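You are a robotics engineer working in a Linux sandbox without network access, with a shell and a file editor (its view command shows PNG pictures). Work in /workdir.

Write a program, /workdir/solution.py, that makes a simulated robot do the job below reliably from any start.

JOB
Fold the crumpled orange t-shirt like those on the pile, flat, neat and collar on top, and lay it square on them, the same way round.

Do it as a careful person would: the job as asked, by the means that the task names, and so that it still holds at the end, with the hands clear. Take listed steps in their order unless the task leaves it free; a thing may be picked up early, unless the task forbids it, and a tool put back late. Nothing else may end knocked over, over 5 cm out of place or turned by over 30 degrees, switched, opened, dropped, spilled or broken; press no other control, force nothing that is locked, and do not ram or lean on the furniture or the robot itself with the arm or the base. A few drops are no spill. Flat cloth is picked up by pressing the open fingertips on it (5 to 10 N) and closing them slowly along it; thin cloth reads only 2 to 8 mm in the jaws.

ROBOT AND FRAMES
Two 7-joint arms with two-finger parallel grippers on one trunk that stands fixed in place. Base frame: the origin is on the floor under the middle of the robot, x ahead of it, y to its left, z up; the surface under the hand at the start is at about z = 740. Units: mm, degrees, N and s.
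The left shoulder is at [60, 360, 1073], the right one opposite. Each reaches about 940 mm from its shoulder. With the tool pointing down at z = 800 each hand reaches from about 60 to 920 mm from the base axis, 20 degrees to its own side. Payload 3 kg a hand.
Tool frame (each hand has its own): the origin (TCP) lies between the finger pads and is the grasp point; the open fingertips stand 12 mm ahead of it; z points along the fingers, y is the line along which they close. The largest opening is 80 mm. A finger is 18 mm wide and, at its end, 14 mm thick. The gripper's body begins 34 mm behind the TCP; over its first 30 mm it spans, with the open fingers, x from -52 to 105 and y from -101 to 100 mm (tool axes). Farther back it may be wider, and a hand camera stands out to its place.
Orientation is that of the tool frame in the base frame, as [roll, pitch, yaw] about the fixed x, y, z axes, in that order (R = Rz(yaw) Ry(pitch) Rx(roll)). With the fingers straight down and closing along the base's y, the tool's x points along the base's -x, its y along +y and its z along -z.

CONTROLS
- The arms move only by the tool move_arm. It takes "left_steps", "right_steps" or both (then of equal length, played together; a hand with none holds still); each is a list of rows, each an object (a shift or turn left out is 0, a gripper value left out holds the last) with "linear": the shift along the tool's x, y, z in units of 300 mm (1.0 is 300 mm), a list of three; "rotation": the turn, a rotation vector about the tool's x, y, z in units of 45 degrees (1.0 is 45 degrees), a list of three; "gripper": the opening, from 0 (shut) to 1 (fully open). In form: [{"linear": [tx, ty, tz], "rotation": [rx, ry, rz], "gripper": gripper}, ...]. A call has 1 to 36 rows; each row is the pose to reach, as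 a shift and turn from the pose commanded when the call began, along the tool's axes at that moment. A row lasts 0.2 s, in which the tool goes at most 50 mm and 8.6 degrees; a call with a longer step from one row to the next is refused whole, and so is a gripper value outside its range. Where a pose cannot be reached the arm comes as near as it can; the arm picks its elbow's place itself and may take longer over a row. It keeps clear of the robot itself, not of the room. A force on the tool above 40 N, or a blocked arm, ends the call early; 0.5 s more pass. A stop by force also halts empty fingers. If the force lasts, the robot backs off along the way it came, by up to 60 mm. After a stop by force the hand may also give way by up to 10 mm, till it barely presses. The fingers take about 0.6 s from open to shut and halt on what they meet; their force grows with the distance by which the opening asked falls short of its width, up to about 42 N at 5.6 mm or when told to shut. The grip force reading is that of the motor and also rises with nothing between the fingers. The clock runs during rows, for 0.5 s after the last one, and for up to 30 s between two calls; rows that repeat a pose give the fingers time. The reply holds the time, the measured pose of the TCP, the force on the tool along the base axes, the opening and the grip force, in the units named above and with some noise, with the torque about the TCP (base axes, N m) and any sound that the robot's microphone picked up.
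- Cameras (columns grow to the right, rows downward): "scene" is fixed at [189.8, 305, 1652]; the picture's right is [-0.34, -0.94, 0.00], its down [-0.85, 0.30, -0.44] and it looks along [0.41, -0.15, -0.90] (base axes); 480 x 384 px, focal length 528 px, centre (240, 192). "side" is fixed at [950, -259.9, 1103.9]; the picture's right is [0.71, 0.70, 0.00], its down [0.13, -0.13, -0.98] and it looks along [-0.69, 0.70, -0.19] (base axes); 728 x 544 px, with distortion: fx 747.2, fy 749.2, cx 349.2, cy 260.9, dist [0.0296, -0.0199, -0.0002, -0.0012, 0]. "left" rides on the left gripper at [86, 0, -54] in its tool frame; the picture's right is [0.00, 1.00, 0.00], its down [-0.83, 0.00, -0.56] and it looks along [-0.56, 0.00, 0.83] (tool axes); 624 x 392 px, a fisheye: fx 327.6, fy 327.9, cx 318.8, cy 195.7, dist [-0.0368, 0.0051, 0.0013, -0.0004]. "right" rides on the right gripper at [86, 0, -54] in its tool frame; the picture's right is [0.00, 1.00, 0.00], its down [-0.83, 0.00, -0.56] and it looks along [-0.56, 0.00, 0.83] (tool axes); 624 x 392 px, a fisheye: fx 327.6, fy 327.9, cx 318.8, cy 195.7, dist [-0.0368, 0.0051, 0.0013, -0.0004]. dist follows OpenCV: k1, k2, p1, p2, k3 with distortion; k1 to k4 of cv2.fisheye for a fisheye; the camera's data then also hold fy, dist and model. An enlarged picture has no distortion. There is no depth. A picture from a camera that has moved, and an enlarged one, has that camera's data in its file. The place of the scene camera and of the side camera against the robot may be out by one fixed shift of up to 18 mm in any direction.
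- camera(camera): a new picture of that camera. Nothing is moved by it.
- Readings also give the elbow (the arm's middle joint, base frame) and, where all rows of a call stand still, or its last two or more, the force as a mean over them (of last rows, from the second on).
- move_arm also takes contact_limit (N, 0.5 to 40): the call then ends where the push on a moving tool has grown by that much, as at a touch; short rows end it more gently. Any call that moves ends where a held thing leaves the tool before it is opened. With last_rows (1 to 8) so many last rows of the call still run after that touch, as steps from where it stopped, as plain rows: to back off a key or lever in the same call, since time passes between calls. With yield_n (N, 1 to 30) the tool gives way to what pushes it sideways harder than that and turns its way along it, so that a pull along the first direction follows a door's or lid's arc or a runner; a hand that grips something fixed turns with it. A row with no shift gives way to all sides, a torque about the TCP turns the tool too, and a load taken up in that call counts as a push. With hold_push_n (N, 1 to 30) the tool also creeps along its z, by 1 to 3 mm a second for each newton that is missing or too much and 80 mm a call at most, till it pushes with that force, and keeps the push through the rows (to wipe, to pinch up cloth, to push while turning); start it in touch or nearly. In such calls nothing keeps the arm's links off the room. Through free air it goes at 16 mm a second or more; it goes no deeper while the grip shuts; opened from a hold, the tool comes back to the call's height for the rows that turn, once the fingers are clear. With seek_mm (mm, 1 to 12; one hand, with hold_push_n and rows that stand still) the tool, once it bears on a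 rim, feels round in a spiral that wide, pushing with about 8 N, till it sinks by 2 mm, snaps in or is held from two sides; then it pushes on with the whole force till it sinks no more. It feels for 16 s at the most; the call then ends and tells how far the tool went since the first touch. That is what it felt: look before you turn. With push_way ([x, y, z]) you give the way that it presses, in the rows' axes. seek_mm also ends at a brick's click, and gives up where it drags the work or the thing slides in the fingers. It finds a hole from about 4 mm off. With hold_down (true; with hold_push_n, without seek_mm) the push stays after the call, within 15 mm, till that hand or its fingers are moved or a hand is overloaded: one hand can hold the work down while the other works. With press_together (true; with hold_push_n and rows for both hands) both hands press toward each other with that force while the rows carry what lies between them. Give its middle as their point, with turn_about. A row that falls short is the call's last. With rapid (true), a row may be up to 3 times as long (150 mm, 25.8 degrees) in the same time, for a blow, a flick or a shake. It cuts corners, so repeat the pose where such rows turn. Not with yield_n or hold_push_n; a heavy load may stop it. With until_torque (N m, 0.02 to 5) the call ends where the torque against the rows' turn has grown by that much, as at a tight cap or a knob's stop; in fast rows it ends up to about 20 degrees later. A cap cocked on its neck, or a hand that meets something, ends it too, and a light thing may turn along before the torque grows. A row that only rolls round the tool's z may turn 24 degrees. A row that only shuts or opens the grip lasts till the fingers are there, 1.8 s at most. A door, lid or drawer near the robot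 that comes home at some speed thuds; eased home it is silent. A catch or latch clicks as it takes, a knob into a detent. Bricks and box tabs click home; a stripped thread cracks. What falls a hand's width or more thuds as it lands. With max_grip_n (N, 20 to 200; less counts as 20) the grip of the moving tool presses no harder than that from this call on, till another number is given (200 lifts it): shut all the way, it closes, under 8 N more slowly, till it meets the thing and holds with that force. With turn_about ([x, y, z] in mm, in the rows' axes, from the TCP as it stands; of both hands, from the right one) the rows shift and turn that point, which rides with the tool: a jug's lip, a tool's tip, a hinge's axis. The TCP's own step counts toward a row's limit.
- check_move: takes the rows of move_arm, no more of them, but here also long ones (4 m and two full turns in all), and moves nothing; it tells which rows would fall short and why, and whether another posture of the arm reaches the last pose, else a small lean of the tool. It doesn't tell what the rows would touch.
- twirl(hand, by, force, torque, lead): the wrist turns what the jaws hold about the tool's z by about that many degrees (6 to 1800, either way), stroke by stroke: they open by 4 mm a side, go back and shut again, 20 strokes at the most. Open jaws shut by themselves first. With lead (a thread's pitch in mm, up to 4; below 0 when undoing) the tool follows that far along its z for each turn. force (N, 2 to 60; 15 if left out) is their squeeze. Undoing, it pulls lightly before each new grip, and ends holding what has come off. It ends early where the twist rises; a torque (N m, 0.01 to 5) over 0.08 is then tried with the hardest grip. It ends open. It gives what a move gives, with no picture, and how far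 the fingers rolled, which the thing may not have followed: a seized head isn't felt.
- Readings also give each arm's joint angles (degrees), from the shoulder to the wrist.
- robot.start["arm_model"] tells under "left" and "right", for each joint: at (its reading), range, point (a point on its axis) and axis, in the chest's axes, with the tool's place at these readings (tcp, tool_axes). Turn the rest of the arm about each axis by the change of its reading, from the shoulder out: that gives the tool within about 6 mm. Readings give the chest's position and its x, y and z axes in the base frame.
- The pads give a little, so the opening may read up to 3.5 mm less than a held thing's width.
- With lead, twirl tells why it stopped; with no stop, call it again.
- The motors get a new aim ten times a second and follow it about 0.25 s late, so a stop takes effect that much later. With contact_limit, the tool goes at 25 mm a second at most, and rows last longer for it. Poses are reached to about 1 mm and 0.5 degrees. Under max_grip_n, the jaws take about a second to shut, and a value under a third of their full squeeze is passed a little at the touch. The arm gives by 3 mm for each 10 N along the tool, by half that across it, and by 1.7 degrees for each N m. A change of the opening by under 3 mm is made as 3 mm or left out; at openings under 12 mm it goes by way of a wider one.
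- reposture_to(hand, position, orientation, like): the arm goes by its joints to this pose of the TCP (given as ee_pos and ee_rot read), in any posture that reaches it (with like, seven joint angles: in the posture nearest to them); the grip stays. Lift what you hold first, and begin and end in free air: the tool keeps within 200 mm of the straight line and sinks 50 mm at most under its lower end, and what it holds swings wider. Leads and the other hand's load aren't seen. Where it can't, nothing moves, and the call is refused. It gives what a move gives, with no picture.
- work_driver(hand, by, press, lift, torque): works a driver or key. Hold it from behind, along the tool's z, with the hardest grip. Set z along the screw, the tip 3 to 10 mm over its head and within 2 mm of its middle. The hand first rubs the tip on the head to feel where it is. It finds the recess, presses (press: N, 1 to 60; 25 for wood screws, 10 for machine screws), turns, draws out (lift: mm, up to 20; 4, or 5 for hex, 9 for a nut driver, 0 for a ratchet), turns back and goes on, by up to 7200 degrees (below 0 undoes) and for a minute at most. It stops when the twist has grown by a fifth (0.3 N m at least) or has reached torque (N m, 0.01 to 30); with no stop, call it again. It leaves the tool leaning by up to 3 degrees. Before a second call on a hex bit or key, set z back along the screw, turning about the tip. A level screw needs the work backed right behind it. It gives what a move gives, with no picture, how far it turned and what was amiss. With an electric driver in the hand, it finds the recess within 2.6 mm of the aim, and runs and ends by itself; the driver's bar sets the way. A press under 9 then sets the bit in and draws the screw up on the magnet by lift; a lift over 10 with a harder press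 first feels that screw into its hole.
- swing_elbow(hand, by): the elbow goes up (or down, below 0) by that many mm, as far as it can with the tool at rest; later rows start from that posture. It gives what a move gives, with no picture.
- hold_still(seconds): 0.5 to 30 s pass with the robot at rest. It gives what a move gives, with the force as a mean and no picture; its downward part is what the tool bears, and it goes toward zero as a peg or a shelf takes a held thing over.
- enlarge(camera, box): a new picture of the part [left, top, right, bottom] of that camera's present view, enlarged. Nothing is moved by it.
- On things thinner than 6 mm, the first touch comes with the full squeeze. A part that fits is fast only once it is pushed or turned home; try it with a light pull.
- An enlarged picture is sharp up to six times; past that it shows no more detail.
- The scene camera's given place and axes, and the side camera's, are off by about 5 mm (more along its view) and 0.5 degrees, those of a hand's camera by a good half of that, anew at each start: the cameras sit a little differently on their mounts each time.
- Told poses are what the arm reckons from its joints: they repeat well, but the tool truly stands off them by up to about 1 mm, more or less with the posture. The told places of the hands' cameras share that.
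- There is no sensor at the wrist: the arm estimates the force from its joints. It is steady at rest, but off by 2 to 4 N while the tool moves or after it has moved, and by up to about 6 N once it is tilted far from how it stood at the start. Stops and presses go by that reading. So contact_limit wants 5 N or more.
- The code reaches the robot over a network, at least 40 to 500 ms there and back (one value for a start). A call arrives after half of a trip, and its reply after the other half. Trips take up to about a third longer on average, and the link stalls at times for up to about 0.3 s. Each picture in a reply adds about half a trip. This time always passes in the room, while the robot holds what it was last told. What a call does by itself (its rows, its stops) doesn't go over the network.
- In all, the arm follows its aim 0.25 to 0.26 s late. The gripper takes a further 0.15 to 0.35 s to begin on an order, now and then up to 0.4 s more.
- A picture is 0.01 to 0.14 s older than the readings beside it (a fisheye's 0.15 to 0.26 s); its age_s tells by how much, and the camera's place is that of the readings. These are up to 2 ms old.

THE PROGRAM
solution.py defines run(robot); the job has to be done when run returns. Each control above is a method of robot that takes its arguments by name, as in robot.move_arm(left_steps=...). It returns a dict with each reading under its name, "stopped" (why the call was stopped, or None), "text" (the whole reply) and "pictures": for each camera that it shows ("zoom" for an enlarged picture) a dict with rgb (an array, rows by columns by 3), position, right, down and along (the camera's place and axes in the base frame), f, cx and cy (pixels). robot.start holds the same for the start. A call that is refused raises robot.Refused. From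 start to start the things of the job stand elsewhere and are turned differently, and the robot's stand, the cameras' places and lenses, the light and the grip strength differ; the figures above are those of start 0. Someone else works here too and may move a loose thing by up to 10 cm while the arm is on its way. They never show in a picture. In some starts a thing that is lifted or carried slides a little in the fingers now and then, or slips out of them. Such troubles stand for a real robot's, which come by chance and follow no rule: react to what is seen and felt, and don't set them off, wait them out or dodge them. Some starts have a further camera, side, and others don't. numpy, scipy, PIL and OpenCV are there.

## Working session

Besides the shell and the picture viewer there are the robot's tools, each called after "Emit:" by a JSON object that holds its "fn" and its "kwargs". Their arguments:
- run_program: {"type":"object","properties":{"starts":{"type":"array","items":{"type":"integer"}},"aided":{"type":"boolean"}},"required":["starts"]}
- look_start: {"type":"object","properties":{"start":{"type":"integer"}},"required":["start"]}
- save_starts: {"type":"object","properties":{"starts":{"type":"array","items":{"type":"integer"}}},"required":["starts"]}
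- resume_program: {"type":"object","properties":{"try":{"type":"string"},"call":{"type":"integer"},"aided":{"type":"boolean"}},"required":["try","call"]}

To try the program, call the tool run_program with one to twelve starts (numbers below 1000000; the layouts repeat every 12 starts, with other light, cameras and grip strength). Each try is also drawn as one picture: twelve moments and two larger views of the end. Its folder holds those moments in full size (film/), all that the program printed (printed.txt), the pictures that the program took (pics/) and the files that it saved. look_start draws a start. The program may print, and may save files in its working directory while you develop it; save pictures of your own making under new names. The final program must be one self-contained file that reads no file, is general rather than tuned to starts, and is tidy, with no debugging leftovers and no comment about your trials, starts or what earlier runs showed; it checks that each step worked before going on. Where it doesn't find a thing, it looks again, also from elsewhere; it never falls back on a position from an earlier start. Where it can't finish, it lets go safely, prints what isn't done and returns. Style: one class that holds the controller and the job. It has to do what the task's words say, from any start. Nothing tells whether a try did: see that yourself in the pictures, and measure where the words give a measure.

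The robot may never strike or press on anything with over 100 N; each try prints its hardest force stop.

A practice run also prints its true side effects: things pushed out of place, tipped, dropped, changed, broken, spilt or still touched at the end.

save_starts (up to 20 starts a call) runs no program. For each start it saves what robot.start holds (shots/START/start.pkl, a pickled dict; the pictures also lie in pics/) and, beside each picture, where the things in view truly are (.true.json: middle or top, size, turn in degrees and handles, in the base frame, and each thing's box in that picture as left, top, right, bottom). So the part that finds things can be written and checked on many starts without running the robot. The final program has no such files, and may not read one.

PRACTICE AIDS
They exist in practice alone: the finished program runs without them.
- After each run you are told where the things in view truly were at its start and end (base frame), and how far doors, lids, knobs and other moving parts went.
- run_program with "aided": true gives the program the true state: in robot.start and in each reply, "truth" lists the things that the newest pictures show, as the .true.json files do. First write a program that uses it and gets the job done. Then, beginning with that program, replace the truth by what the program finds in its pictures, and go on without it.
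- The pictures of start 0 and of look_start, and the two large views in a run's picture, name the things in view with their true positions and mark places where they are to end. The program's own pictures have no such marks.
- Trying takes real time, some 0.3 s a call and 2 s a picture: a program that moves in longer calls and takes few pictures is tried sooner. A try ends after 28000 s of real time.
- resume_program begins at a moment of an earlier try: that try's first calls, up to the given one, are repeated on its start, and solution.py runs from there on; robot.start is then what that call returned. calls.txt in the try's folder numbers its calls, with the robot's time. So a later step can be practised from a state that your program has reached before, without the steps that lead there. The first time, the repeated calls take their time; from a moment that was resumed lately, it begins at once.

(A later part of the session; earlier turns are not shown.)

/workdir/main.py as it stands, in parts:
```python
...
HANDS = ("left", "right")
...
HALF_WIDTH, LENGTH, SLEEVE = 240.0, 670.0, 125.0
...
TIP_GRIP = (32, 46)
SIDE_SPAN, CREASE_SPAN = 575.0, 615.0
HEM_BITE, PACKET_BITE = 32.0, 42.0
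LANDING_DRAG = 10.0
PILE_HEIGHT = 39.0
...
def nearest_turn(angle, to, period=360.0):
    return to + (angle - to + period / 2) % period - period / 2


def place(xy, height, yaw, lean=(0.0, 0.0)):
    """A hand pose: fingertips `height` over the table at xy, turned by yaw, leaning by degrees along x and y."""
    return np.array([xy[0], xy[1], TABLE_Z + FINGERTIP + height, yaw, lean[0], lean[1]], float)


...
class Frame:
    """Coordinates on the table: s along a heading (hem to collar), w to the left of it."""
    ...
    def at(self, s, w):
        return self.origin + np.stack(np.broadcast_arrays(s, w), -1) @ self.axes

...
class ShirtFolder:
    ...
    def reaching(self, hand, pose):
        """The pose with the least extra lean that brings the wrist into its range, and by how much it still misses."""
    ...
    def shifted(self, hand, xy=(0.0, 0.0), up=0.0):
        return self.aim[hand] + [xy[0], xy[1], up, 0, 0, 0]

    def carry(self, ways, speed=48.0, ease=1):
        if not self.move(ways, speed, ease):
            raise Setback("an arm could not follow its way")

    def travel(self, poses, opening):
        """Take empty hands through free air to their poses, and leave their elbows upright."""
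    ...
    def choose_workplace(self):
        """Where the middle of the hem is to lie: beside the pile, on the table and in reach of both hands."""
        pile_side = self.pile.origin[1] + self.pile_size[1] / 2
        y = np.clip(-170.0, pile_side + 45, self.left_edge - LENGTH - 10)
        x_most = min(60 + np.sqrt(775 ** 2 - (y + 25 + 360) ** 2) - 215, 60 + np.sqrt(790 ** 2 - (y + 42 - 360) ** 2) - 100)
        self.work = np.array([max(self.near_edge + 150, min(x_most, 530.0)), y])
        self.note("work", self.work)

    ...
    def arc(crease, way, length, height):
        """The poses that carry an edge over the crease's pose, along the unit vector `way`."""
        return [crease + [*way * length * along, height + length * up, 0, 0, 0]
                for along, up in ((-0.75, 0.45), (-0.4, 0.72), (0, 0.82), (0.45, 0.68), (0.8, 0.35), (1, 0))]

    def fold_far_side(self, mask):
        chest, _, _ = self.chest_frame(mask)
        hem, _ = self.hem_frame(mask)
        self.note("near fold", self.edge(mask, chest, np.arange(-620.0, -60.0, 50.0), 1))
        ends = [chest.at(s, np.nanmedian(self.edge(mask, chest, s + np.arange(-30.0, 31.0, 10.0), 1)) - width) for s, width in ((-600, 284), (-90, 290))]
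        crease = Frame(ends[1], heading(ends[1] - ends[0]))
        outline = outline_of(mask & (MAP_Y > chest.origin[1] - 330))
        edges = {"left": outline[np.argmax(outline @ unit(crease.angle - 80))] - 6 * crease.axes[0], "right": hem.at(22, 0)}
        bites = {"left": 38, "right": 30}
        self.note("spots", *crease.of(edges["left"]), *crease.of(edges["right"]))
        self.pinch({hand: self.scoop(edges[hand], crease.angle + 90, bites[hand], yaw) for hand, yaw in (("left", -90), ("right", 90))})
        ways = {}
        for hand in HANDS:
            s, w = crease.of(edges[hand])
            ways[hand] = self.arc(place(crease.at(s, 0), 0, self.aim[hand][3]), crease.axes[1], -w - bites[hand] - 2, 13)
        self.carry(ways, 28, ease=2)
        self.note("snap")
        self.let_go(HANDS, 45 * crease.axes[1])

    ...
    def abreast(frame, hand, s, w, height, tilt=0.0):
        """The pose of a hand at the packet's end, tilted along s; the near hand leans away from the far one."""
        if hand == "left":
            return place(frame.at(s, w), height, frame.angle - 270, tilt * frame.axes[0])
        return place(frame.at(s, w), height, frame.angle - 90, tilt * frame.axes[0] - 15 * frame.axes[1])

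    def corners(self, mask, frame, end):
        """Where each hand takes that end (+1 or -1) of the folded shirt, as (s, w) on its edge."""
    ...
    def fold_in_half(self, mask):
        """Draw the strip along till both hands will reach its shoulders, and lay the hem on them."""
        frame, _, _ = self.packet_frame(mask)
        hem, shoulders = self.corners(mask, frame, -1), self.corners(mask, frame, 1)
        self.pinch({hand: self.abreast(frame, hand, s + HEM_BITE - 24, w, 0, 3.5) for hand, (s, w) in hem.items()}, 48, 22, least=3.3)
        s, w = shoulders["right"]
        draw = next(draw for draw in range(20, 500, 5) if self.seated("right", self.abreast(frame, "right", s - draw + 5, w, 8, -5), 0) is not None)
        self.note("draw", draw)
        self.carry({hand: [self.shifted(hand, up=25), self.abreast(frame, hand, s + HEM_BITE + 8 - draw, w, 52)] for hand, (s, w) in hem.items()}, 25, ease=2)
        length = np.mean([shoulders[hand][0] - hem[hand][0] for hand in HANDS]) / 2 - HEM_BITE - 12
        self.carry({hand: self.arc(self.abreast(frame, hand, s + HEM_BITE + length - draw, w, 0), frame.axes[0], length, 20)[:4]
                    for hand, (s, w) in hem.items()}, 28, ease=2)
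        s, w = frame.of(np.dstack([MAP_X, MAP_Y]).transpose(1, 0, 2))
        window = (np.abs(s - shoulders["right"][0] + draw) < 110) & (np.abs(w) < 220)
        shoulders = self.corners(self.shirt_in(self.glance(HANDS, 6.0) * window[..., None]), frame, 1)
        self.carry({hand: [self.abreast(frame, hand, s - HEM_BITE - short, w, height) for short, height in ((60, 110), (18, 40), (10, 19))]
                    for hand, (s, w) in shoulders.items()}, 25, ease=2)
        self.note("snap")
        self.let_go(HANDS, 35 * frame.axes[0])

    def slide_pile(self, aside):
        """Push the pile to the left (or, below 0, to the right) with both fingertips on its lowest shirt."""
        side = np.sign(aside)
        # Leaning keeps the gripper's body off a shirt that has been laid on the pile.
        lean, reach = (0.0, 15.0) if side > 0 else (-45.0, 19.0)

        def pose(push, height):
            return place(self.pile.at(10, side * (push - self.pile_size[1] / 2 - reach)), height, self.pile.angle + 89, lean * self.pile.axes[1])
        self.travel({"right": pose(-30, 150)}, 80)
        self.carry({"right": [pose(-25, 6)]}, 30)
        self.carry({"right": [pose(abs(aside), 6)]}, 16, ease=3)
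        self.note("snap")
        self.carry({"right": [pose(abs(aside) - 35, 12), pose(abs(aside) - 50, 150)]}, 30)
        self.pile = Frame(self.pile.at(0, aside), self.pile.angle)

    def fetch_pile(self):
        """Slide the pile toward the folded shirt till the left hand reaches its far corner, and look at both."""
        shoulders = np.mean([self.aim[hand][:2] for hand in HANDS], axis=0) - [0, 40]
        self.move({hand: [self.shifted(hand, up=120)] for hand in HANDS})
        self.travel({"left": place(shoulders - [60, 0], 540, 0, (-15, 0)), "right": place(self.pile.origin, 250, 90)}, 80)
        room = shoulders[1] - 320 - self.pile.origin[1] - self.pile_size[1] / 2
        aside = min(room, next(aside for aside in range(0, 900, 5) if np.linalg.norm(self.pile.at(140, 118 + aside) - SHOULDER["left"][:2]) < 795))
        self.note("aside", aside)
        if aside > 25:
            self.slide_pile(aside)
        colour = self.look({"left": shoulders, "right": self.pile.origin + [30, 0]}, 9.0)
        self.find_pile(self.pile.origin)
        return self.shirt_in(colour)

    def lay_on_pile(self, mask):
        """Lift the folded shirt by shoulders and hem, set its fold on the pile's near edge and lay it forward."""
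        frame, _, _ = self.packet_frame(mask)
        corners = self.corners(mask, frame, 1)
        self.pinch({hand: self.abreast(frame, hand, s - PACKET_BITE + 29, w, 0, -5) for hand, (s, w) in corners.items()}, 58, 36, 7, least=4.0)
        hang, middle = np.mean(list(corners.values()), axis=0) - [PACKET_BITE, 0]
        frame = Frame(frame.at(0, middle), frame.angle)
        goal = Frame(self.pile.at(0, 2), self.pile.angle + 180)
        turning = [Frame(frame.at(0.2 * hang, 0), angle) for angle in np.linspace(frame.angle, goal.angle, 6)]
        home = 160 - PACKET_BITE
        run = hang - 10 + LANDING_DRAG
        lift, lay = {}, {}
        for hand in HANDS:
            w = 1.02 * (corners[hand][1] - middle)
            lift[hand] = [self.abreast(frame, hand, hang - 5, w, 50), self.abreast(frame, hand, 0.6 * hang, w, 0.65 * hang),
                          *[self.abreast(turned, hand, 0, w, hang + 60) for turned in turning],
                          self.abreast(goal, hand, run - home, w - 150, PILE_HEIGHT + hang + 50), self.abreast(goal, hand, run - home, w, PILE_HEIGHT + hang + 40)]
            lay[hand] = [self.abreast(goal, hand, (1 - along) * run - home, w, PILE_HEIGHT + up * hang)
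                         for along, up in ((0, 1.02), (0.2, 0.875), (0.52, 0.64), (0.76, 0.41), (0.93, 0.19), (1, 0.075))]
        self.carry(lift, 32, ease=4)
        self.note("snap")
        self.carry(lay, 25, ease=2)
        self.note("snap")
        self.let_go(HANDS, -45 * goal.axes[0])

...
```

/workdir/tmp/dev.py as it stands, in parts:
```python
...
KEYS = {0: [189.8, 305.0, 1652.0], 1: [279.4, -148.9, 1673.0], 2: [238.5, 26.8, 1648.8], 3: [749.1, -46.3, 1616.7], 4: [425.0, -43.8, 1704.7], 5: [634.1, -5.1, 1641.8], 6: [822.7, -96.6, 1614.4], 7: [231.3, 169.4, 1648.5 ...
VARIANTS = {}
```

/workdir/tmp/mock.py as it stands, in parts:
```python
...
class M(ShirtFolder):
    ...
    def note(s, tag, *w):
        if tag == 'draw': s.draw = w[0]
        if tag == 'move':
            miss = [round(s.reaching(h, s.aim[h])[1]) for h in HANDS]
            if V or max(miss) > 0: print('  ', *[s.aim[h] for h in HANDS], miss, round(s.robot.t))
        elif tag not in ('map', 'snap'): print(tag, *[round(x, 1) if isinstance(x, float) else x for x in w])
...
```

```bash
cd /workdir && cat > tmp/ed.py <<'EOF'
class Ed:
    def __init__(s, f='main.py'): s.f = f; s.t = open(f).read()
    def rep(s, a, b):
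        assert s.t.count(a) == 1, (s.t.count(a), a)
        s.t = s.t.replace(a, b)
    def between(s, a, b, new):
        assert s.t.count(a) == 1, (s.t.count(a), a)
        i = s.t.index(a); j = s.t.index(b, i)
        s.t = s.t[:i] + new + s.t[j:]
    def save(s): open(s.f, 'w').write(s.t)
EOF
python - <<'EOF'
import sys; sys.path.insert(0, 'tmp')
from ed import Ed
e = Ed()
e.between("        y = np.clip(-170.0, pile_side", "        x_most", '''        y = 352 - np.sqrt(790 ** 2 - (max(self.near_edge + 150, 530.0) + 60) ** 2)
        y = np.clip(y, pile_side + 45, self.left_edge - LENGTH + 5)
''')
e.rep('''            ways[hand] = self.arc(place(crease.at(s, 0), 0, self.aim[hand][3]), crease.axes[1], -w - bites[hand] - 2, 13)
''', '''            ways[hand] = np.array(self.arc(place(crease.at(s, 0), 0, 0), crease.axes[1], -w - bites[hand] - 2, 13))
            # A grip that is askew to the crease is mirrored by the fold.
            yaw = self.aim[hand][3]
            ways[hand][:, 3] = np.linspace(yaw, 2 * nearest_turn(crease.angle, yaw, 180.0) - yaw, len(ways[hand]))
''')
e.rep('''        self.note("draw", draw)
        self.carry({hand: [self.shifted(hand, up=25), self.abreast(frame, hand, s + HEM_BITE + 8 - draw, w, 52)] for hand, (s, w) in hem.items()}, 25, ease=2)
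''', '''        for draw in range(draw, 0, -5):
            drawn = {hand: self.abreast(frame, hand, s + HEM_BITE + 8 - draw, w, 52) for hand, (s, w) in hem.items()}
            if self.reaching("left", drawn["left"])[1] < 0.5:
                break
        self.note("draw", draw)
        drawn["right"][4] += 12
        self.carry({hand: [self.shifted(hand, up=25), drawn[hand]] for hand in HANDS}, 25, ease=2)
''')
e.between("        # Leaning keeps the gripper's body", "        self.pile = Frame(self.pile.at(0, aside)", '''        reach = self.pile_size[1] / 2 + (15 if side > 0 else 19)

        def pose(push, height, lean):
            return place(self.pile.at(10, side * (push - reach)), height, self.pile.angle + 89, lean * self.pile.axes[1])
        # On the way back the lean keeps the gripper's body off the shirt that has been laid on top.
        lean = 0 if side > 0 else next(lean for lean in range(-45, 1) if np.allclose(self.reaching("right", pose(-35, 6, lean))[0], pose(-35, 6, lean)))
        self.travel({"right": pose(-30, 150, lean)}, 80)
        self.carry({"right": [pose(-25, 6, lean)]}, 30)
        self.carry({"right": [pose(abs(aside), 6, lean)]}, 16, ease=3)
        self.note("snap")
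        self.carry({"right": [pose(abs(aside) - 35, 12, lean), pose(abs(aside) - 50, 150, lean)]}, 30)
''')
e.between("            w = 1.02 * (corners", "        self.carry(lift", '''            more, w = corners[hand][0] - PACKET_BITE - hang, 1.02 * (corners[hand][1] - middle)
            own = hang + more
            lift[hand] = [self.abreast(frame, hand, own - 5, w, 50), self.abreast(frame, hand, 0.6 * own, w, 0.65 * own),
                          *[self.abreast(turned, hand, 0, w, own + 60) for turned in turning],
                          self.abreast(goal, hand, run - home, w - 150, PILE_HEIGHT + own + 50), self.abreast(goal, hand, run - home, w, PILE_HEIGHT + own + 40)]
            lay[hand] = [self.abreast(goal, hand, run - home - along * (run + more), w, PILE_HEIGHT + up * own)
                         for along, up in ((0, 1.02), (0.2, 0.875), (0.52, 0.64), (0.76, 0.41), (0.93, 0.19), (1, 0.075))]
''')
e.save()
e = Ed('tmp/dev.py')
e.rep("VARIANTS = {}", '''VARIANTS = {k: dict(TIP_GRIP=((32, 46), (22, 32))[a], SIDE_SPAN=(575.0, 600.0)[b], CREASE_SPAN=(600.0, 615.0, 630.0)[c], HEM_BITE=(30.0, 38.0)[d], PACKET_BITE=(38.0, 50.0)[f], LANDING_DRAG=(0.0, 12.0, 28.0)[g])
    for k, (a, b, c, d, f, g) in enumerate([(1,0,1,0,0,1), (0,0,0,0,0,1), (1,1,2,1,1,0), (0,1,1,1,0,2), (1,0,2,0,1,2), (0,1,2,1,0,0), (1,1,0,0,1,1), (0,0,1,1,1,2), (1,0,0,1,0,0), (1,1,1,0,0,2), (0,1,0,1,1,1), (0,0,2,0,1,0)])}''')
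e.save()
EOF
python tmp/mock.py 014 4 v | tail -48; cat main.py tmp/dev.py > solution.py; python -c "import solution"
```

```text
   [ 588.  373. 1292.    0.  -15.    0.] [ 548. -127. 1292.    0.  -15.    0.] [0, 0] 111
packet [ 607. -180.] 93.1 667.0 271.5 -3.1
corners [  -8. -115.] [  6. 121.]
corners [ 632. -110.] [647. 128.]
   [ 722. -174.  862. -183.   35.    2.] [ 486. -173.  862.    3.   15.    4.] [0, 0] 117
   [ 722. -174.  774. -183.   35.    2.] [ 486. -173.  774.    3.   15.    4.] [0, 0] 118
   [ 722. -174.  752. -183.   35.    2.] [ 486. -173.  752.    3.   15.    4.] [0, 0] 121
   [ 722. -174.  750. -183.   35.    2.] [ 486. -173.  750.    3.   15.    4.] [0, 0] 122
   [ 722. -174.  750. -183.   35.    2.] [ 486. -173.  750.    3.   15.    4.] [0, 0] 123
   [ 722. -174.  750. -183.   35.    2.] [ 486. -173.  750.    3.   15.    4.] [0, 0] 124
draw 95
   [ 725. -237.  804. -177.   36.  -32.] [ 489. -236.  804.    3.   27.    1.] [0, 0] 126
   [ 704.  155.  960. -177.    0.    0.] [468. 156. 960.   3.  15.   1.] [0, 0] 131
corners [ 538. -105.] [553. 133.]
   [ 685.  321.  771. -177.    0.    0.] [447. 323. 771.   3.  15.   1.] [0, 0] 134
   [ 685.  321.  771. -177.    0.    0.] [447. 323. 771.   3.  15.   1.] [0, 0] 135
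   [ 683.  366.  851. -177.    0.    0.] [444. 368. 851.   3.  15.   1.] [0, 0] 137
   [ 683.  366.  971. -177.    0.    0.] [444. 368. 971.   3.  16.   3.] [0, 0] 138
   [ 504.  327. 1292.    0.  -15.    0.] [ 638. -400. 1002.   90.    0.    0.] [0, 0] 144
aside 261.0
   [ 504.  327. 1292.    0.  -15.    0.] [ 648. -591.  902.   89.    0.    0.] [0, 0] 146
   [ 504.  327. 1292.    0.  -15.    0.] [ 648. -586.  758.   89.    0.    0.] [0, 0] 148
   [ 504.  327. 1292.    0.  -15.    0.] [ 648. -300.  758.   89.    0.    0.] [0, 0] 152
   [ 504.  327. 1292.    0.  -15.    0.] [ 648. -350.  902.   89.    0.    0.] [0, 0] 155
   [ 504.  327. 1292.    0.  -15.    0.] [ 608. -139. 1292.    0.  -15.    0.] [0, 0] 158
pile [ 638. -138.] 0.0 (352.0, 280.0)
packet [591.  40.] 93.5 350.0 268.1 4.6
corners [ 317. -112.] [333. 126.]
   [ 684.  350.  862. -176.    0.   -5.] [446. 351. 862.  16.  22.  -2.] [0, 0] 164
   [ 684.  350.  788. -176.    0.   -5.] [446. 351. 788.  16.  22.  -2.] [0, 0] 165
   [ 684.  350.  752. -176.    0.   -5.] [446. 351. 752.  16.  22.  -2.] [0, 0] 169
   [ 684.  350.  750. -176.    0.   -5.] [446. 351. 750.  16.  22.  -2.] [0, 0] 170
   [ 684.  350.  750. -176.    0.   -5.] [446. 351. 750.  16.  22.  -2.] [0, 0] 171
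   [ 684.  350.  750. -176.    0.   -5.] [446. 351. 750.  16.  22.  -2.] [0, 0] 172
   [ 473.    9. 1108.  -90.    0.    0.] [ 473. -234. 1124.   90.    0.   15.] [0, 0] 180
   [ 473.  -15. 1106.  -90.    0.    0.] [ 473. -257. 1122.   90.    0.   15.] [0, 0] 181
   [748. -15. 812. -90.   0.   0.] [ 764. -257.  813.   90.    0.   15.] [0, 0] 186
   [748. -15. 812. -90.   0.   0.] [ 764. -257.  813.   90.    0.   15.] [0, 0] 187
   [806. -15. 892. -90.  10.  -5.] [ 822. -257.  893.   90.    0.   15.] [0, 0] 189
   [806. -15. 992. -90.  12.  -6.] [ 822. -257.  993.   90.    0.   15.] [0, 0] 190
   [ 450.  350. 1292.    0.  -15.    0.] [ 608. -138. 1292.    0.  -15.    0.] [0, 0] 193
   [ 450.  350. 1292.    0.  -15.    0.] [648.  51. 902.  89.  -0. -29.] [0, 0] 197
   [ 450.  350. 1292.    0.  -15.    0.] [648.  46. 758.  89.  -0. -29.] [0, 0] 199
   [ 450.  350. 1292.    0.  -15.    0.] [ 648. -241.  758.   89.   -0.  -29.] [0, 0] 203
   [ 450.  350. 1292.    0.  -15.    0.] [ 648. -191.  902.   89.   -0.  -29.] [0, 0] 206
   [ 450.  350. 1292.    0.  -15.    0.] [ 648. -191. 1002.   89.   -0.  -29.] [0, 0] 207
   [ 450.  350. 1292.    0.  -15.    0.] [ 608. -400. 1292.    0.  -15.    0.] [0, 0] 210
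end
```

```bash
cd /workdir && sed -i 's/- SHOULDER\["left"\]\[:2\]) < 795))/- SHOULDER["left"][:2]) < 810))/' main.py && grep -n "< 810" main.py | cut -c1-80 && cat main.py tmp/dev.py > solution.py && python -c "import solution"
```

```text
627:        aside = min(room, next(aside for aside in range(0, 900, 5) if np.lin
```

Emit:
{"fn": "run_program", "kwargs": {"starts": [0,1,2,3,4,5,6,7,8,9,10,11], "aided": true}}

```text
start 0: the program ran to its end; ended at 196 s after 77 calls; force stops 1, the hardest at 40 N; side effects: shirt pile is still touched; picture: runs/019_start0/film.png
truly, at the start (base frame, mm): orange t-shirt middle [465.0, 389.0, 768.0], its own corners (two of the hem, then the upper outer ends) [[378.0, 175.0, 745.0], [296.0, 610.0, 742.0], [575.0, 418.0, 745.0], [549.0, 347.0, 741.0]], the middle of its top edge [528.0, 412.0, 779.0], 27% lying open; folded orange t-shirt middle [480.0, -94.0, 769.0], turned -89.0 degrees; folded orange t-shirt middle [486.0, -102.0, 749.0], turned -91.0 degrees
truly, at the end (base frame, mm): orange t-shirt middle [463.0, 443.0, 747.0], its own corners (two of the hem, then the upper outer ends) [[553.0, 82.0, 753.0], [436.0, 114.0, 750.0], [512.0, 635.0, 747.0], [420.0, 592.0, 760.0]], the middle of its top edge [468.0, 745.0, 742.0], 56% lying open; folded orange t-shirt middle [482.0, -95.0, 777.0], turned -89.0 degrees; folded orange t-shirt middle [487.0, -101.0, 749.0], turned -92.0 degrees
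Not done: an arm could not follow its way

start 1: the program ran to its end; ended at 305 s after 144 calls; force stops 1, the hardest at 40 N; side effects: shirt pile was pushed out of place; picture: runs/019_start1/film.png
truly, at the start (base frame, mm): orange t-shirt middle [540.0, -131.0, 768.0], its own corners (two of the hem, then the upper outer ends) [[470.0, -351.0, 745.0], [355.0, 77.0, 742.0], [649.0, -94.0, 745.0], [627.0, -167.0, 741.0]], the middle of its top edge [602.0, -103.0, 779.0], 27% lying open; folded orange t-shirt middle [530.0, -544.0, 769.0], turned -89.0 degrees; folded orange t-shirt middle [536.0, -552.0, 749.0], turned -91.0 degrees
truly, at the end (base frame, mm): orange t-shirt middle [526.0, -382.0, 792.0], its own corners (two of the hem, then the upper outer ends) [[670.0, -300.0, 788.0], [710.0, -423.0, 788.0], [546.0, -337.0, 790.0], [507.0, -365.0, 784.0]], the middle of its top edge [690.0, -385.0, 788.0], 29% lying open; folded orange t-shirt middle [539.0, -389.0, 749.0], turned -91.0 degrees; folded orange t-shirt middle [532.0, -390.0, 769.0], turned -89.0 degrees
Not done: an arm could not follow its way

start 2: the program ran to its end; ended at 282 s after 112 calls; force stops 1, the hardest at 40 N; side effects: shirt pile was pushed out of place; picture: runs/019_start2/film.png
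truly, at the start (base frame, mm): orange t-shirt middle [577.0, 43.0, 768.0], its own corners (two of the hem, then the upper outer ends) [[457.0, -154.0, 745.0], [447.0, 289.0, 742.0], [691.0, 54.0, 745.0], [653.0, -12.0, 741.0]], the middle of its top edge [643.0, 56.0, 779.0], 27% lying open; folded orange t-shirt middle [530.0, -444.0, 769.0], turned -89.0 degrees; folded orange t-shirt middle [536.0, -452.0, 749.0], turned -91.0 degrees
truly, at the end (base frame, mm): orange t-shirt middle [511.0, -398.0, 795.0], its own corners (two of the hem, then the upper outer ends) [[675.0, -322.0, 799.0], [655.0, -428.0, 792.0], [500.0, -393.0, 795.0], [495.0, -366.0, 784.0]], the middle of its top edge [662.0, -389.0, 796.0], 27% lying open; folded orange t-shirt middle [537.0, -396.0, 749.0], turned -91.0 degrees; folded orange t-shirt middle [529.0, -396.0, 769.0], turned -89.0 degrees
Not done: an arm could not follow its way

start 3: the program ran to its end; ended at 198 s after 85 calls; force stops 1, the hardest at 40 N; side effects: shirt pile is still touched; picture: runs/019_start3/film.png
truly, at the start (base frame, mm): orange t-shirt middle [669.0, 113.0, 768.0], its own corners (two of the hem, then the upper outer ends) [[592.0, -105.0, 745.0], [490.0, 326.0, 742.0], [778.0, 147.0, 745.0], [755.0, 75.0, 741.0]], the middle of its top edge [730.0, 139.0, 779.0], 27% lying open; folded orange t-shirt middle [630.0, -344.0, 769.0], turned -89.0 degrees; folded orange t-shirt middle [636.0, -352.0, 749.0], turned -91.0 degrees
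truly, at the end (base frame, mm): orange t-shirt middle [584.0, 193.0, 752.0], its own corners (two of the hem, then the upper outer ends) [[637.0, 348.0, 751.0], [490.0, 324.0, 751.0], [633.0, 253.0, 745.0], [562.0, 218.0, 752.0]], the middle of its top edge [581.0, 371.0, 742.0], 28% lying open; folded orange t-shirt middle [628.0, -405.0, 768.0], turned -92.0 degrees; folded orange t-shirt middle [636.0, -372.0, 749.0], turned -92.0 degrees
Not done: an arm could not follow its way

start 4: the program ran to its end; ended at 100 s after 42 calls; force stops 0; side effects: shirt is still touched; picture: runs/019_start4/film.png
truly, at the start (base frame, mm): orange t-shirt middle [631.0, 66.0, 768.0], its own corners (two of the hem, then the upper outer ends) [[534.0, -143.0, 745.0], [473.0, 295.0, 742.0], [742.0, 90.0, 745.0], [713.0, 20.0, 741.0]], the middle of its top edge [694.0, 87.0, 779.0], 27% lying open; folded orange t-shirt middle [630.0, -394.0, 769.0], turned -89.0 degrees; folded orange t-shirt middle [636.0, -402.0, 749.0], turned -91.0 degrees
truly, at the end (base frame, mm): orange t-shirt middle [910.0, 9.0, 857.0], its own corners (two of the hem, then the upper outer ends) [[795.0, -199.0, 856.0], [925.0, -159.0, 1155.0], [971.0, 88.0, 745.0], [908.0, 192.0, 741.0]], the middle of its top edge [988.0, 235.0, 752.0], 19% lying open
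Not done: the shirt slipped from the left hand

start 5: the program ran to its end; ended at 294 s after 131 calls; force stops 1, the hardest at 40 N; side effects: shirt pile was pushed out of place; picture: runs/019_start5/film.png
truly, at the start (base frame, mm): orange t-shirt middle [676.0, -54.0, 768.0], its own corners (two of the hem, then the upper outer ends) [[558.0, -252.0, 745.0], [540.0, 191.0, 742.0], [790.0, -42.0, 745.0], [753.0, -109.0, 741.0]], the middle of its top edge [741.0, -41.0, 780.0], 27% lying open; folded orange t-shirt middle [630.0, -494.0, 769.0], turned -89.0 degrees; folded orange t-shirt middle [636.0, -502.0, 749.0], turned -91.0 degrees
truly, at the end (base frame, mm): orange t-shirt middle [578.0, -331.0, 784.0], its own corners (two of the hem, then the upper outer ends) [[751.0, -200.0, 813.0], [761.0, -372.0, 814.0], [621.0, -282.0, 784.0], [388.0, -328.0, 634.0]], the middle of its top edge [639.0, -450.0, 809.0], 34% lying open; folded orange t-shirt middle [638.0, -292.0, 749.0], turned -92.0 degrees; folded orange t-shirt middle [632.0, -292.0, 769.0], turned -91.0 degrees
Not done: an arm could not follow its way

start 6: the program ran to its end; ended at 19 s after 11 calls; force stops 1, the hardest at 40 N; side effects: shirt is still touched; picture: runs/019_start6/film.png
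truly, at the start (base frame, mm): orange t-shirt middle [645.0, -80.0, 768.0], its own corners (two of the hem, then the upper outer ends) [[530.0, -280.0, 745.0], [509.0, 162.0, 742.0], [759.0, -66.0, 745.0], [723.0, -133.0, 741.0]], the middle of its top edge [711.0, -66.0, 779.0], 26% lying open; folded orange t-shirt middle [630.0, -494.0, 769.0], turned -89.0 degrees; folded orange t-shirt middle [636.0, -502.0, 749.0], turned -91.0 degrees
truly, at the end (base frame, mm): orange t-shirt middle [646.0, -59.0, 786.0], its own corners (two of the hem, then the upper outer ends) [[548.0, -235.0, 932.0], [530.0, 196.0, 927.0], [759.0, -62.0, 746.0], [723.0, -133.0, 741.0]], the middle of its top edge [712.0, -53.0, 768.0], 25% lying open; folded orange t-shirt middle [630.0, -494.0, 769.0], turned -89.0 degrees; folded orange t-shirt middle [636.0, -502.0, 749.0], turned -91.0 degrees
Not done: an arm could not follow its way

start 7: the program ran to its end; ended at 304 s after 123 calls; force stops 0; side effects: none; picture: runs/019_start7/film.png
truly, at the start (base frame, mm): orange t-shirt middle [528.0, 51.0, 768.0], its own corners (two of the hem, then the upper outer ends) [[512.0, -179.0, 745.0], [301.0, 210.0, 742.0], [625.0, 113.0, 745.0], [621.0, 37.0, 741.0]], the middle of its top edge [581.0, 93.0, 779.0], 27% lying open; folded orange t-shirt middle [480.0, -394.0, 769.0], turned -89.0 degrees; folded orange t-shirt middle [486.0, -402.0, 749.0], turned -91.0 degrees
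truly, at the end (base frame, mm): orange t-shirt middle [449.0, -377.0, 795.0], its own corners (two of the hem, then the upper outer ends) [[604.0, -292.0, 789.0], [590.0, -454.0, 793.0], [477.0, -357.0, 784.0], [405.0, -353.0, 801.0]], the middle of its top edge [603.0, -363.0, 786.0], 28% lying open; folded orange t-shirt middle [478.0, -384.0, 769.0], turned -89.0 degrees

start 8: the program ran to its end; ended at 216 s after 84 calls; force stops 1, the hardest at 40 N; side effects: shirt pile was pushed out of place; shirt pile is still touched; picture: runs/019_start8/film.png
truly, at the start (base frame, mm): orange t-shirt middle [671.0, 204.0, 768.0], its own corners (two of the hem, then the upper outer ends) [[588.0, -11.0, 745.0], [500.0, 423.0, 742.0], [782.0, 234.0, 745.0], [756.0, 163.0, 741.0]], the middle of its top edge [734.0, 228.0, 779.0], 26% lying open; folded orange t-shirt middle [630.0, -244.0, 769.0], turned -89.0 degrees; folded orange t-shirt middle [636.0, -252.0, 749.0], turned -91.0 degrees
truly, at the end (base frame, mm): orange t-shirt middle [595.0, 197.0, 752.0], its own corners (two of the hem, then the upper outer ends) [[674.0, 352.0, 755.0], [526.0, 350.0, 748.0], [649.0, 260.0, 745.0], [552.0, 213.0, 757.0]], the middle of its top edge [600.0, 367.0, 742.0], 29% lying open; folded orange t-shirt middle [619.0, -353.0, 769.0], turned -99.0 degrees; folded orange t-shirt middle [635.0, -267.0, 749.0], turned -93.0 degrees
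Not done: an arm could not follow its way

start 9: the program ran to its end; ended at 278 s after 122 calls; force stops 0; side effects: none; picture: runs/019_start9/film.png
truly, at the start (base frame, mm): orange t-shirt middle [533.0, 46.0, 768.0], its own corners (two of the hem, then the upper outer ends) [[505.0, -183.0, 745.0], [314.0, 216.0, 742.0], [633.0, 102.0, 745.0], [626.0, 27.0, 741.0]], the middle of its top edge [588.0, 85.0, 779.0], 27% lying open; folded orange t-shirt middle [480.0, -394.0, 769.0], turned -89.0 degrees; folded orange t-shirt middle [486.0, -402.0, 749.0], turned -91.0 degrees
truly, at the end (base frame, mm): orange t-shirt middle [399.0, -427.0, 782.0], its own corners (two of the hem, then the upper outer ends) [[602.0, -309.0, 791.0], [559.0, -499.0, 792.0], [428.0, -459.0, 824.0], [226.0, -448.0, 632.0]], the middle of its top edge [478.0, -531.0, 806.0], 30% lying open; folded orange t-shirt middle [477.0, -392.0, 769.0], turned -89.0 degrees

start 10: the program ran to its end; ended at 243 s after 106 calls; force stops 0; side effects: shirt pile was pushed out of place; picture: runs/019_start10/film.png
truly, at the start (base frame, mm): orange t-shirt middle [478.0, 388.0, 768.0], its own corners (two of the hem, then the upper outer ends) [[401.0, 171.0, 745.0], [300.0, 601.0, 742.0], [587.0, 422.0, 745.0], [563.0, 350.0, 741.0]], the middle of its top edge [539.0, 414.0, 779.0], 26% lying open; folded orange t-shirt middle [480.0, -94.0, 769.0], turned -89.0 degrees; folded orange t-shirt middle [486.0, -102.0, 749.0], turned -91.0 degrees
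truly, at the end (base frame, mm): orange t-shirt middle [434.0, -181.0, 782.0], its own corners (two of the hem, then the upper outer ends) [[581.0, -365.0, 796.0], [364.0, -369.0, 788.0], [411.0, -175.0, 805.0], [441.0, 90.0, 741.0]], the middle of its top edge [356.0, -240.0, 832.0], 38% lying open

start 11: the program ran to its end; ended at 159 s after 75 calls; force stops 0; side effects: none; picture: runs/019_start11/film.png
truly, at the start (base frame, mm): orange t-shirt middle [540.0, -172.0, 768.0], its own corners (two of the hem, then the upper outer ends) [[439.0, -379.0, 745.0], [388.0, 61.0, 742.0], [653.0, -150.0, 745.0], [621.0, -219.0, 741.0]], the middle of its top edge [605.0, -153.0, 779.0], 26% lying open; folded orange t-shirt middle [530.0, -644.0, 769.0], turned -89.0 degrees; folded orange t-shirt middle [536.0, -652.0, 749.0], turned -91.0 degrees
truly, at the end (base frame, mm): orange t-shirt middle [463.0, 71.0, 747.0], its own corners (two of the hem, then the upper outer ends) [[551.0, -290.0, 745.0], [425.0, -262.0, 746.0], [503.0, 253.0, 753.0], [429.0, 226.0, 763.0]], the middle of its top edge [455.0, 369.0, 742.0], 54% lying open; folded orange t-shirt middle [530.0, -644.0, 769.0], turned -89.0 degrees; folded orange t-shirt middle [536.0, -652.0, 749.0], turned -91.0 degrees
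Not done: an arm could not follow its way
```

```bash
cd /workdir; for s in 0 1 2 3 4 5 6 8 11; do echo "=== $s"; head -1 runs/019_start$s/log.txt | cut -c1-170; tail -4 runs/019_start$s/log.txt | cut -c1-330; done
```

```text
=== 0
variant {'TIP_GRIP': (22, 32), 'SIDE_SPAN': 575.0, 'CREASE_SPAN': 615.0, 'HEM_BITE': 30.0, 'PACKET_BITE': 38.0, 'LANDING_DRAG': 12.0}
corners [ 639. -119.] [657. 116.]
  #75 t=193.0 (1248) l[589,79,862] F[0,-2,1] o47.8 j[30,114,43,-132] r[351,95,863] F[-1,-1,-1] o47.9 j[5,135,20,88]
  #76 t=194.5 (1249) l[587,81,862] F[1,-2,0] o47.8 j[16,115,42,-139] r[351,95,862] F[-1,-1,0] o47.9 j[5,135,20,87]
  #77 t=196.3 (1251) l[589,80,786] F[0,-3,7] o47.8 j[14,114,33,-137] r[351,95,774] F[-1,0,-1] o47.9 j[-3,130,11,99] !! ['stopped in row 3 (left hand): the force on the tool passed its limit at 40 N (the readings are from after the stop); the commanded pose is now the measured one']
=== 1
variant {'TIP_GRIP': (32, 46), 'SIDE_SPAN': 575.0, 'CREASE_SPAN': 600.0, 'HEM_BITE': 30.0, 'PACKET_BITE': 38.0, 'LANDING_DRAG': 12.0}
map 8 after call 141 827.0 own [[670, -208, 788], [712, -330, 788], [547, -247, 790], [508, -275, 784]] neck [692.0, -292.0, 788.0] cor [[716, -416, 799], [691, -148, 793], [387, -157, 798], [410, -463, 781]] {True: ([533.0, -304.0], -88.0), False: ([539.0, -307.0], -91.0)}
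  #142 t=300.7 (1902) l[450,350,1292] F[0,2,-1] o80.1 j[14,103,110,-3] r[528,-115,902] F[-1,2,-2] o80.1 j[10,110,80,-31]
  #143 t=302.4 (1904) l[450,350,1292] F[0,2,-1] o80.1 j[14,103,110,-3] r[528,-119,758] F[1,5,-1] o80.1 j[8,106,70,-23]
  #144 t=305.0 (1914) l[450,350,1292] F[0,2,-1] o80.1 j[14,103,110,-3] r[529,-237,761] F[0,3,-1] o80.1 j[3,120,60,-24] !! ['stopped in row 10 (right hand): the force on the tool passed its limit at 40 N (the readings are from after the stop); the commanded pose is now the measured one']
=== 2
variant {'TIP_GRIP': (22, 32), 'SIDE_SPAN': 600.0, 'CREASE_SPAN': 630.0, 'HEM_BITE': 38.0, 'PACKET_BITE': 50.0, 'LANDING_DRAG': 0.0}
map 8 after call 109 830.0 own [[675, -215, 800], [658, -321, 791], [502, -291, 796], [496, -263, 784]] neck [664.0, -283.0, 796.0] cor [[692, -411, 790], [682, -142, 781], [388, -152, 803], [378, -451, 791]] {True: ([530.0, -297.0], -88.0), False: ([536.0, -300.0], -90.0)}
  #110 t=277.0 (1676) l[449,350,1292] F[2,2,2] o79.9 j[-3,103,110,2] r[531,-108,899] F[0,-3,-1] o79.5 j[-13,109,75,-36]
  #111 t=278.8 (1677) l[449,350,1292] F[2,2,1] o79.9 j[-3,103,110,2] r[531,-112,756] F[0,-1,2] o79.5 j[-11,106,63,-30]
  #112 t=281.8 (1695) l[449,350,1292] F[1,1,1] o79.9 j[-3,103,110,2] r[533,-243,760] F[-1,-1,0] o79.5 j[-18,121,52,-33] !! ['stopped in row 11 (right hand): the force on the tool passed its limit at 40 N (the readings are from after the stop); the commanded pose is now the measured one']
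=== 3
variant {'TIP_GRIP': (32, 46), 'SIDE_SPAN': 600.0, 'CREASE_SPAN': 615.0, 'HEM_BITE': 38.0, 'PACKET_BITE': 38.0, 'LANDING_DRAG': 28.0}
  #83 t=194.1 (1353) l[512,319,1292] F[-1,-1,0] o79.9 j[-2,91,110,5] r[618,-347,1002] F[-1,1,1] o79.9 j[0,122,52,-88]
aside 180
  #84 t=195.7 (1355) l[512,320,1292] F[-1,0,0] o79.9 j[-2,91,110,5] r[629,-533,902] F[0,1,1] o79.9 j[-6,117,42,-108]
  #85 t=197.5 (1357) l[512,320,1292] F[-1,0,0] o79.9 j[-2,91,110,5] r[629,-528,789] F[-1,2,4] o79.9 j[-4,117,30,-108] !! ['stopped in row 5 (right hand): the force on the tool passed its limit at 40 N (the readings are from after the stop); the commanded pose is now the measured one']
=== 4
variant {'TIP_GRIP': (22, 32), 'SIDE_SPAN': 575.0, 'CREASE_SPAN': 630.0, 'HEM_BITE': 30.0, 'PACKET_BITE': 50.0, 'LANDING_DRAG': 28.0}
  #39 t=93.8 (699) l[650,510,757] F[-2,-1,10] o7.8 j[1,112,28,-91] r[762,-24,755] F[3,-2,6] o4.4 j[8,54,57,-73]
  #40 t=99.5 (764) l[946,505,1294] F[11,20,13] o5.2 j[5,48,20,-97] r[888,-113,1219] F[3,8,1] o4.2 j[8,48,48,-72]
  snap 41
  #42 t=100.3 (783) l[943,510,1288] F[3,1,3] o0.0 j[5,48,22,-97] r[887,-118,1213] F[2,-1,0] o4.2 j[8,48,50,-72] !! ['stopped in row 1 (left hand): the held thing left the tool; the commanded pose is now the measured one']
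=== 5
variant {'TIP_GRIP': (32, 46), 'SIDE_SPAN': 600.0, 'CREASE_SPAN': 630.0, 'HEM_BITE': 38.0, 'PACKET_BITE': 38.0, 'LANDING_DRAG': 0.0}
map 8 after call 128 837.0 own [[753, -62, 813], [770, -233, 814], [626, -150, 784], [383, -209, 645]] neck [655.0, -314.0, 811.0] cor [[801, -303, 781], [771, -10, 790], [405, -82, 716], [436, -294, 757]] {True: ([634.0, -165.0], -88.0), False: ([640.0, -168.0], -91.0)}
  #129 t=289.6 (1837) l[450,349,1290] F[2,0,1] o79.8 j[1,103,110,1] r[635,21,902] F[1,1,2] o80.1 j[15,56,99,-39]
  #130 t=291.3 (1838) l[450,348,1290] F[3,-2,0] o79.8 j[1,103,110,1] r[635,16,759] F[1,0,2] o80.1 j[12,51,91,-36]
  #131 t=294.4 (1856) l[450,348,1290] F[1,1,-1] o79.8 j[1,103,110,1] r[638,-138,762] F[0,1,1] o80.1 j[12,88,73,-32] !! ['stopped in row 13 (right hand): the force on the tool passed its limit at 40 N (the readings are from after the stop); the commanded pose is now the measured one']
=== 6
variant {'TIP_GRIP': (22, 32), 'SIDE_SPAN': 600.0, 'CREASE_SPAN': 600.0, 'HEM_BITE': 30.0, 'PACKET_BITE': 50.0, 'LANDING_DRAG': 12.0}
  #8 t=12.8 (46) l[514,140,754] F[-3,-3,6] o32.5 j[7,134,17,-31] r[521,-253,756] F[0,-1,5] o32.0 j[0,140,13,-92]
  #9 t=14.7 (65) l[513,140,754] F[0,-1,5] o16.1 j[7,134,16,-31] r[521,-252,756] F[2,0,3] o16.1 j[0,140,13,-93]
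  #10 t=16.3 (96) l[514,140,754] F[-1,-2,6] o4.4 j[7,134,16,-31] r[521,-252,756] F[2,-1,5] o3.4 j[0,140,13,-92]
  #11 t=18.6 (152) l[535,185,932] F[-4,0,0] o4.4 j[13,136,39,-48] r[541,-213,933] F[2,-1,1] o2.9 j[2,136,39,-85] !! ['stopped in row 9 (right hand): the force on the tool passed its limit at 40 N (the readings are from after the stop); the commanded pose is now the measured one']
=== 8
variant {'TIP_GRIP': (22, 32), 'SIDE_SPAN': 575.0, 'CREASE_SPAN': 600.0, 'HEM_BITE': 38.0, 'PACKET_BITE': 38.0, 'LANDING_DRAG': 0.0}
  #82 t=211.7 (1481) l[525,322,1292] F[-1,2,-1] o80.1 j[19,88,111,4] r[620,-240,1002] F[1,0,0] o79.8 j[-15,119,53,-80]
aside 75
  #83 t=213.5 (1482) l[525,322,1292] F[-1,2,0] o80.1 j[19,88,111,3] r[630,-425,903] F[1,-1,2] o79.8 j[-22,122,41,-104]
  #84 t=215.4 (1485) l[524,322,1292] F[0,2,0] o80.1 j[19,88,111,3] r[631,-421,791] F[1,-1,2] o79.8 j[-18,120,29,-109] !! ['stopped in row 5 (right hand): the force on the tool passed its limit at 40 N (the readings are from after the stop); the commanded pose is now the measured one']
=== 11
variant {'TIP_GRIP': (32, 46), 'SIDE_SPAN': 575.0, 'CREASE_SPAN': 630.0, 'HEM_BITE': 30.0, 'PACKET_BITE': 50.0, 'LANDING_DRAG': 0.0}
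  #72 t=157.5 (1105) l[571,-203,932] F[0,0,1] o47.8 j[29,82,56,-67] r[372,-280,918] F[0,1,2] o47.9 j[32,163,47,-6] !! ['left hand SHORT: row 22 (row 22: the arm would meet the other arm; short by 25.0 mm and 7.0 degrees)', 'right hand SHORT: row 22 (row 22: the arm would meet the other arm; short by 6.0 mm and 0.0 degrees)']
refused it found no way there; nothing moved
refused it found no way there; nothing moved
  #75 t=158.5 (1106) l[572,-204,930] F[1,-2,-2] o47.8 j[29,82,56,-67] r[372,-281,917] F[0,-1,0] o47.9 j[32,163,47,-6] !! ['stopped in row 2 (left hand): the arm was blocked (arm near the other arm); the commanded pose is now the measured one', 'left hand SHORT: row 1 (row 1: the arm would meet the other arm; short by 21.0 mm and
```

```bash
cd /workdir && python tmp/grid.py 019 0,1,2,3,5 3,4,5,7,8 0.9 420 320 && cp tmp/c.png tmp/a.png && python tmp/grid.py 019 7,8,9,10,11 3,4,5,7,8 0.9 420 320
```

```text
(no output)
```

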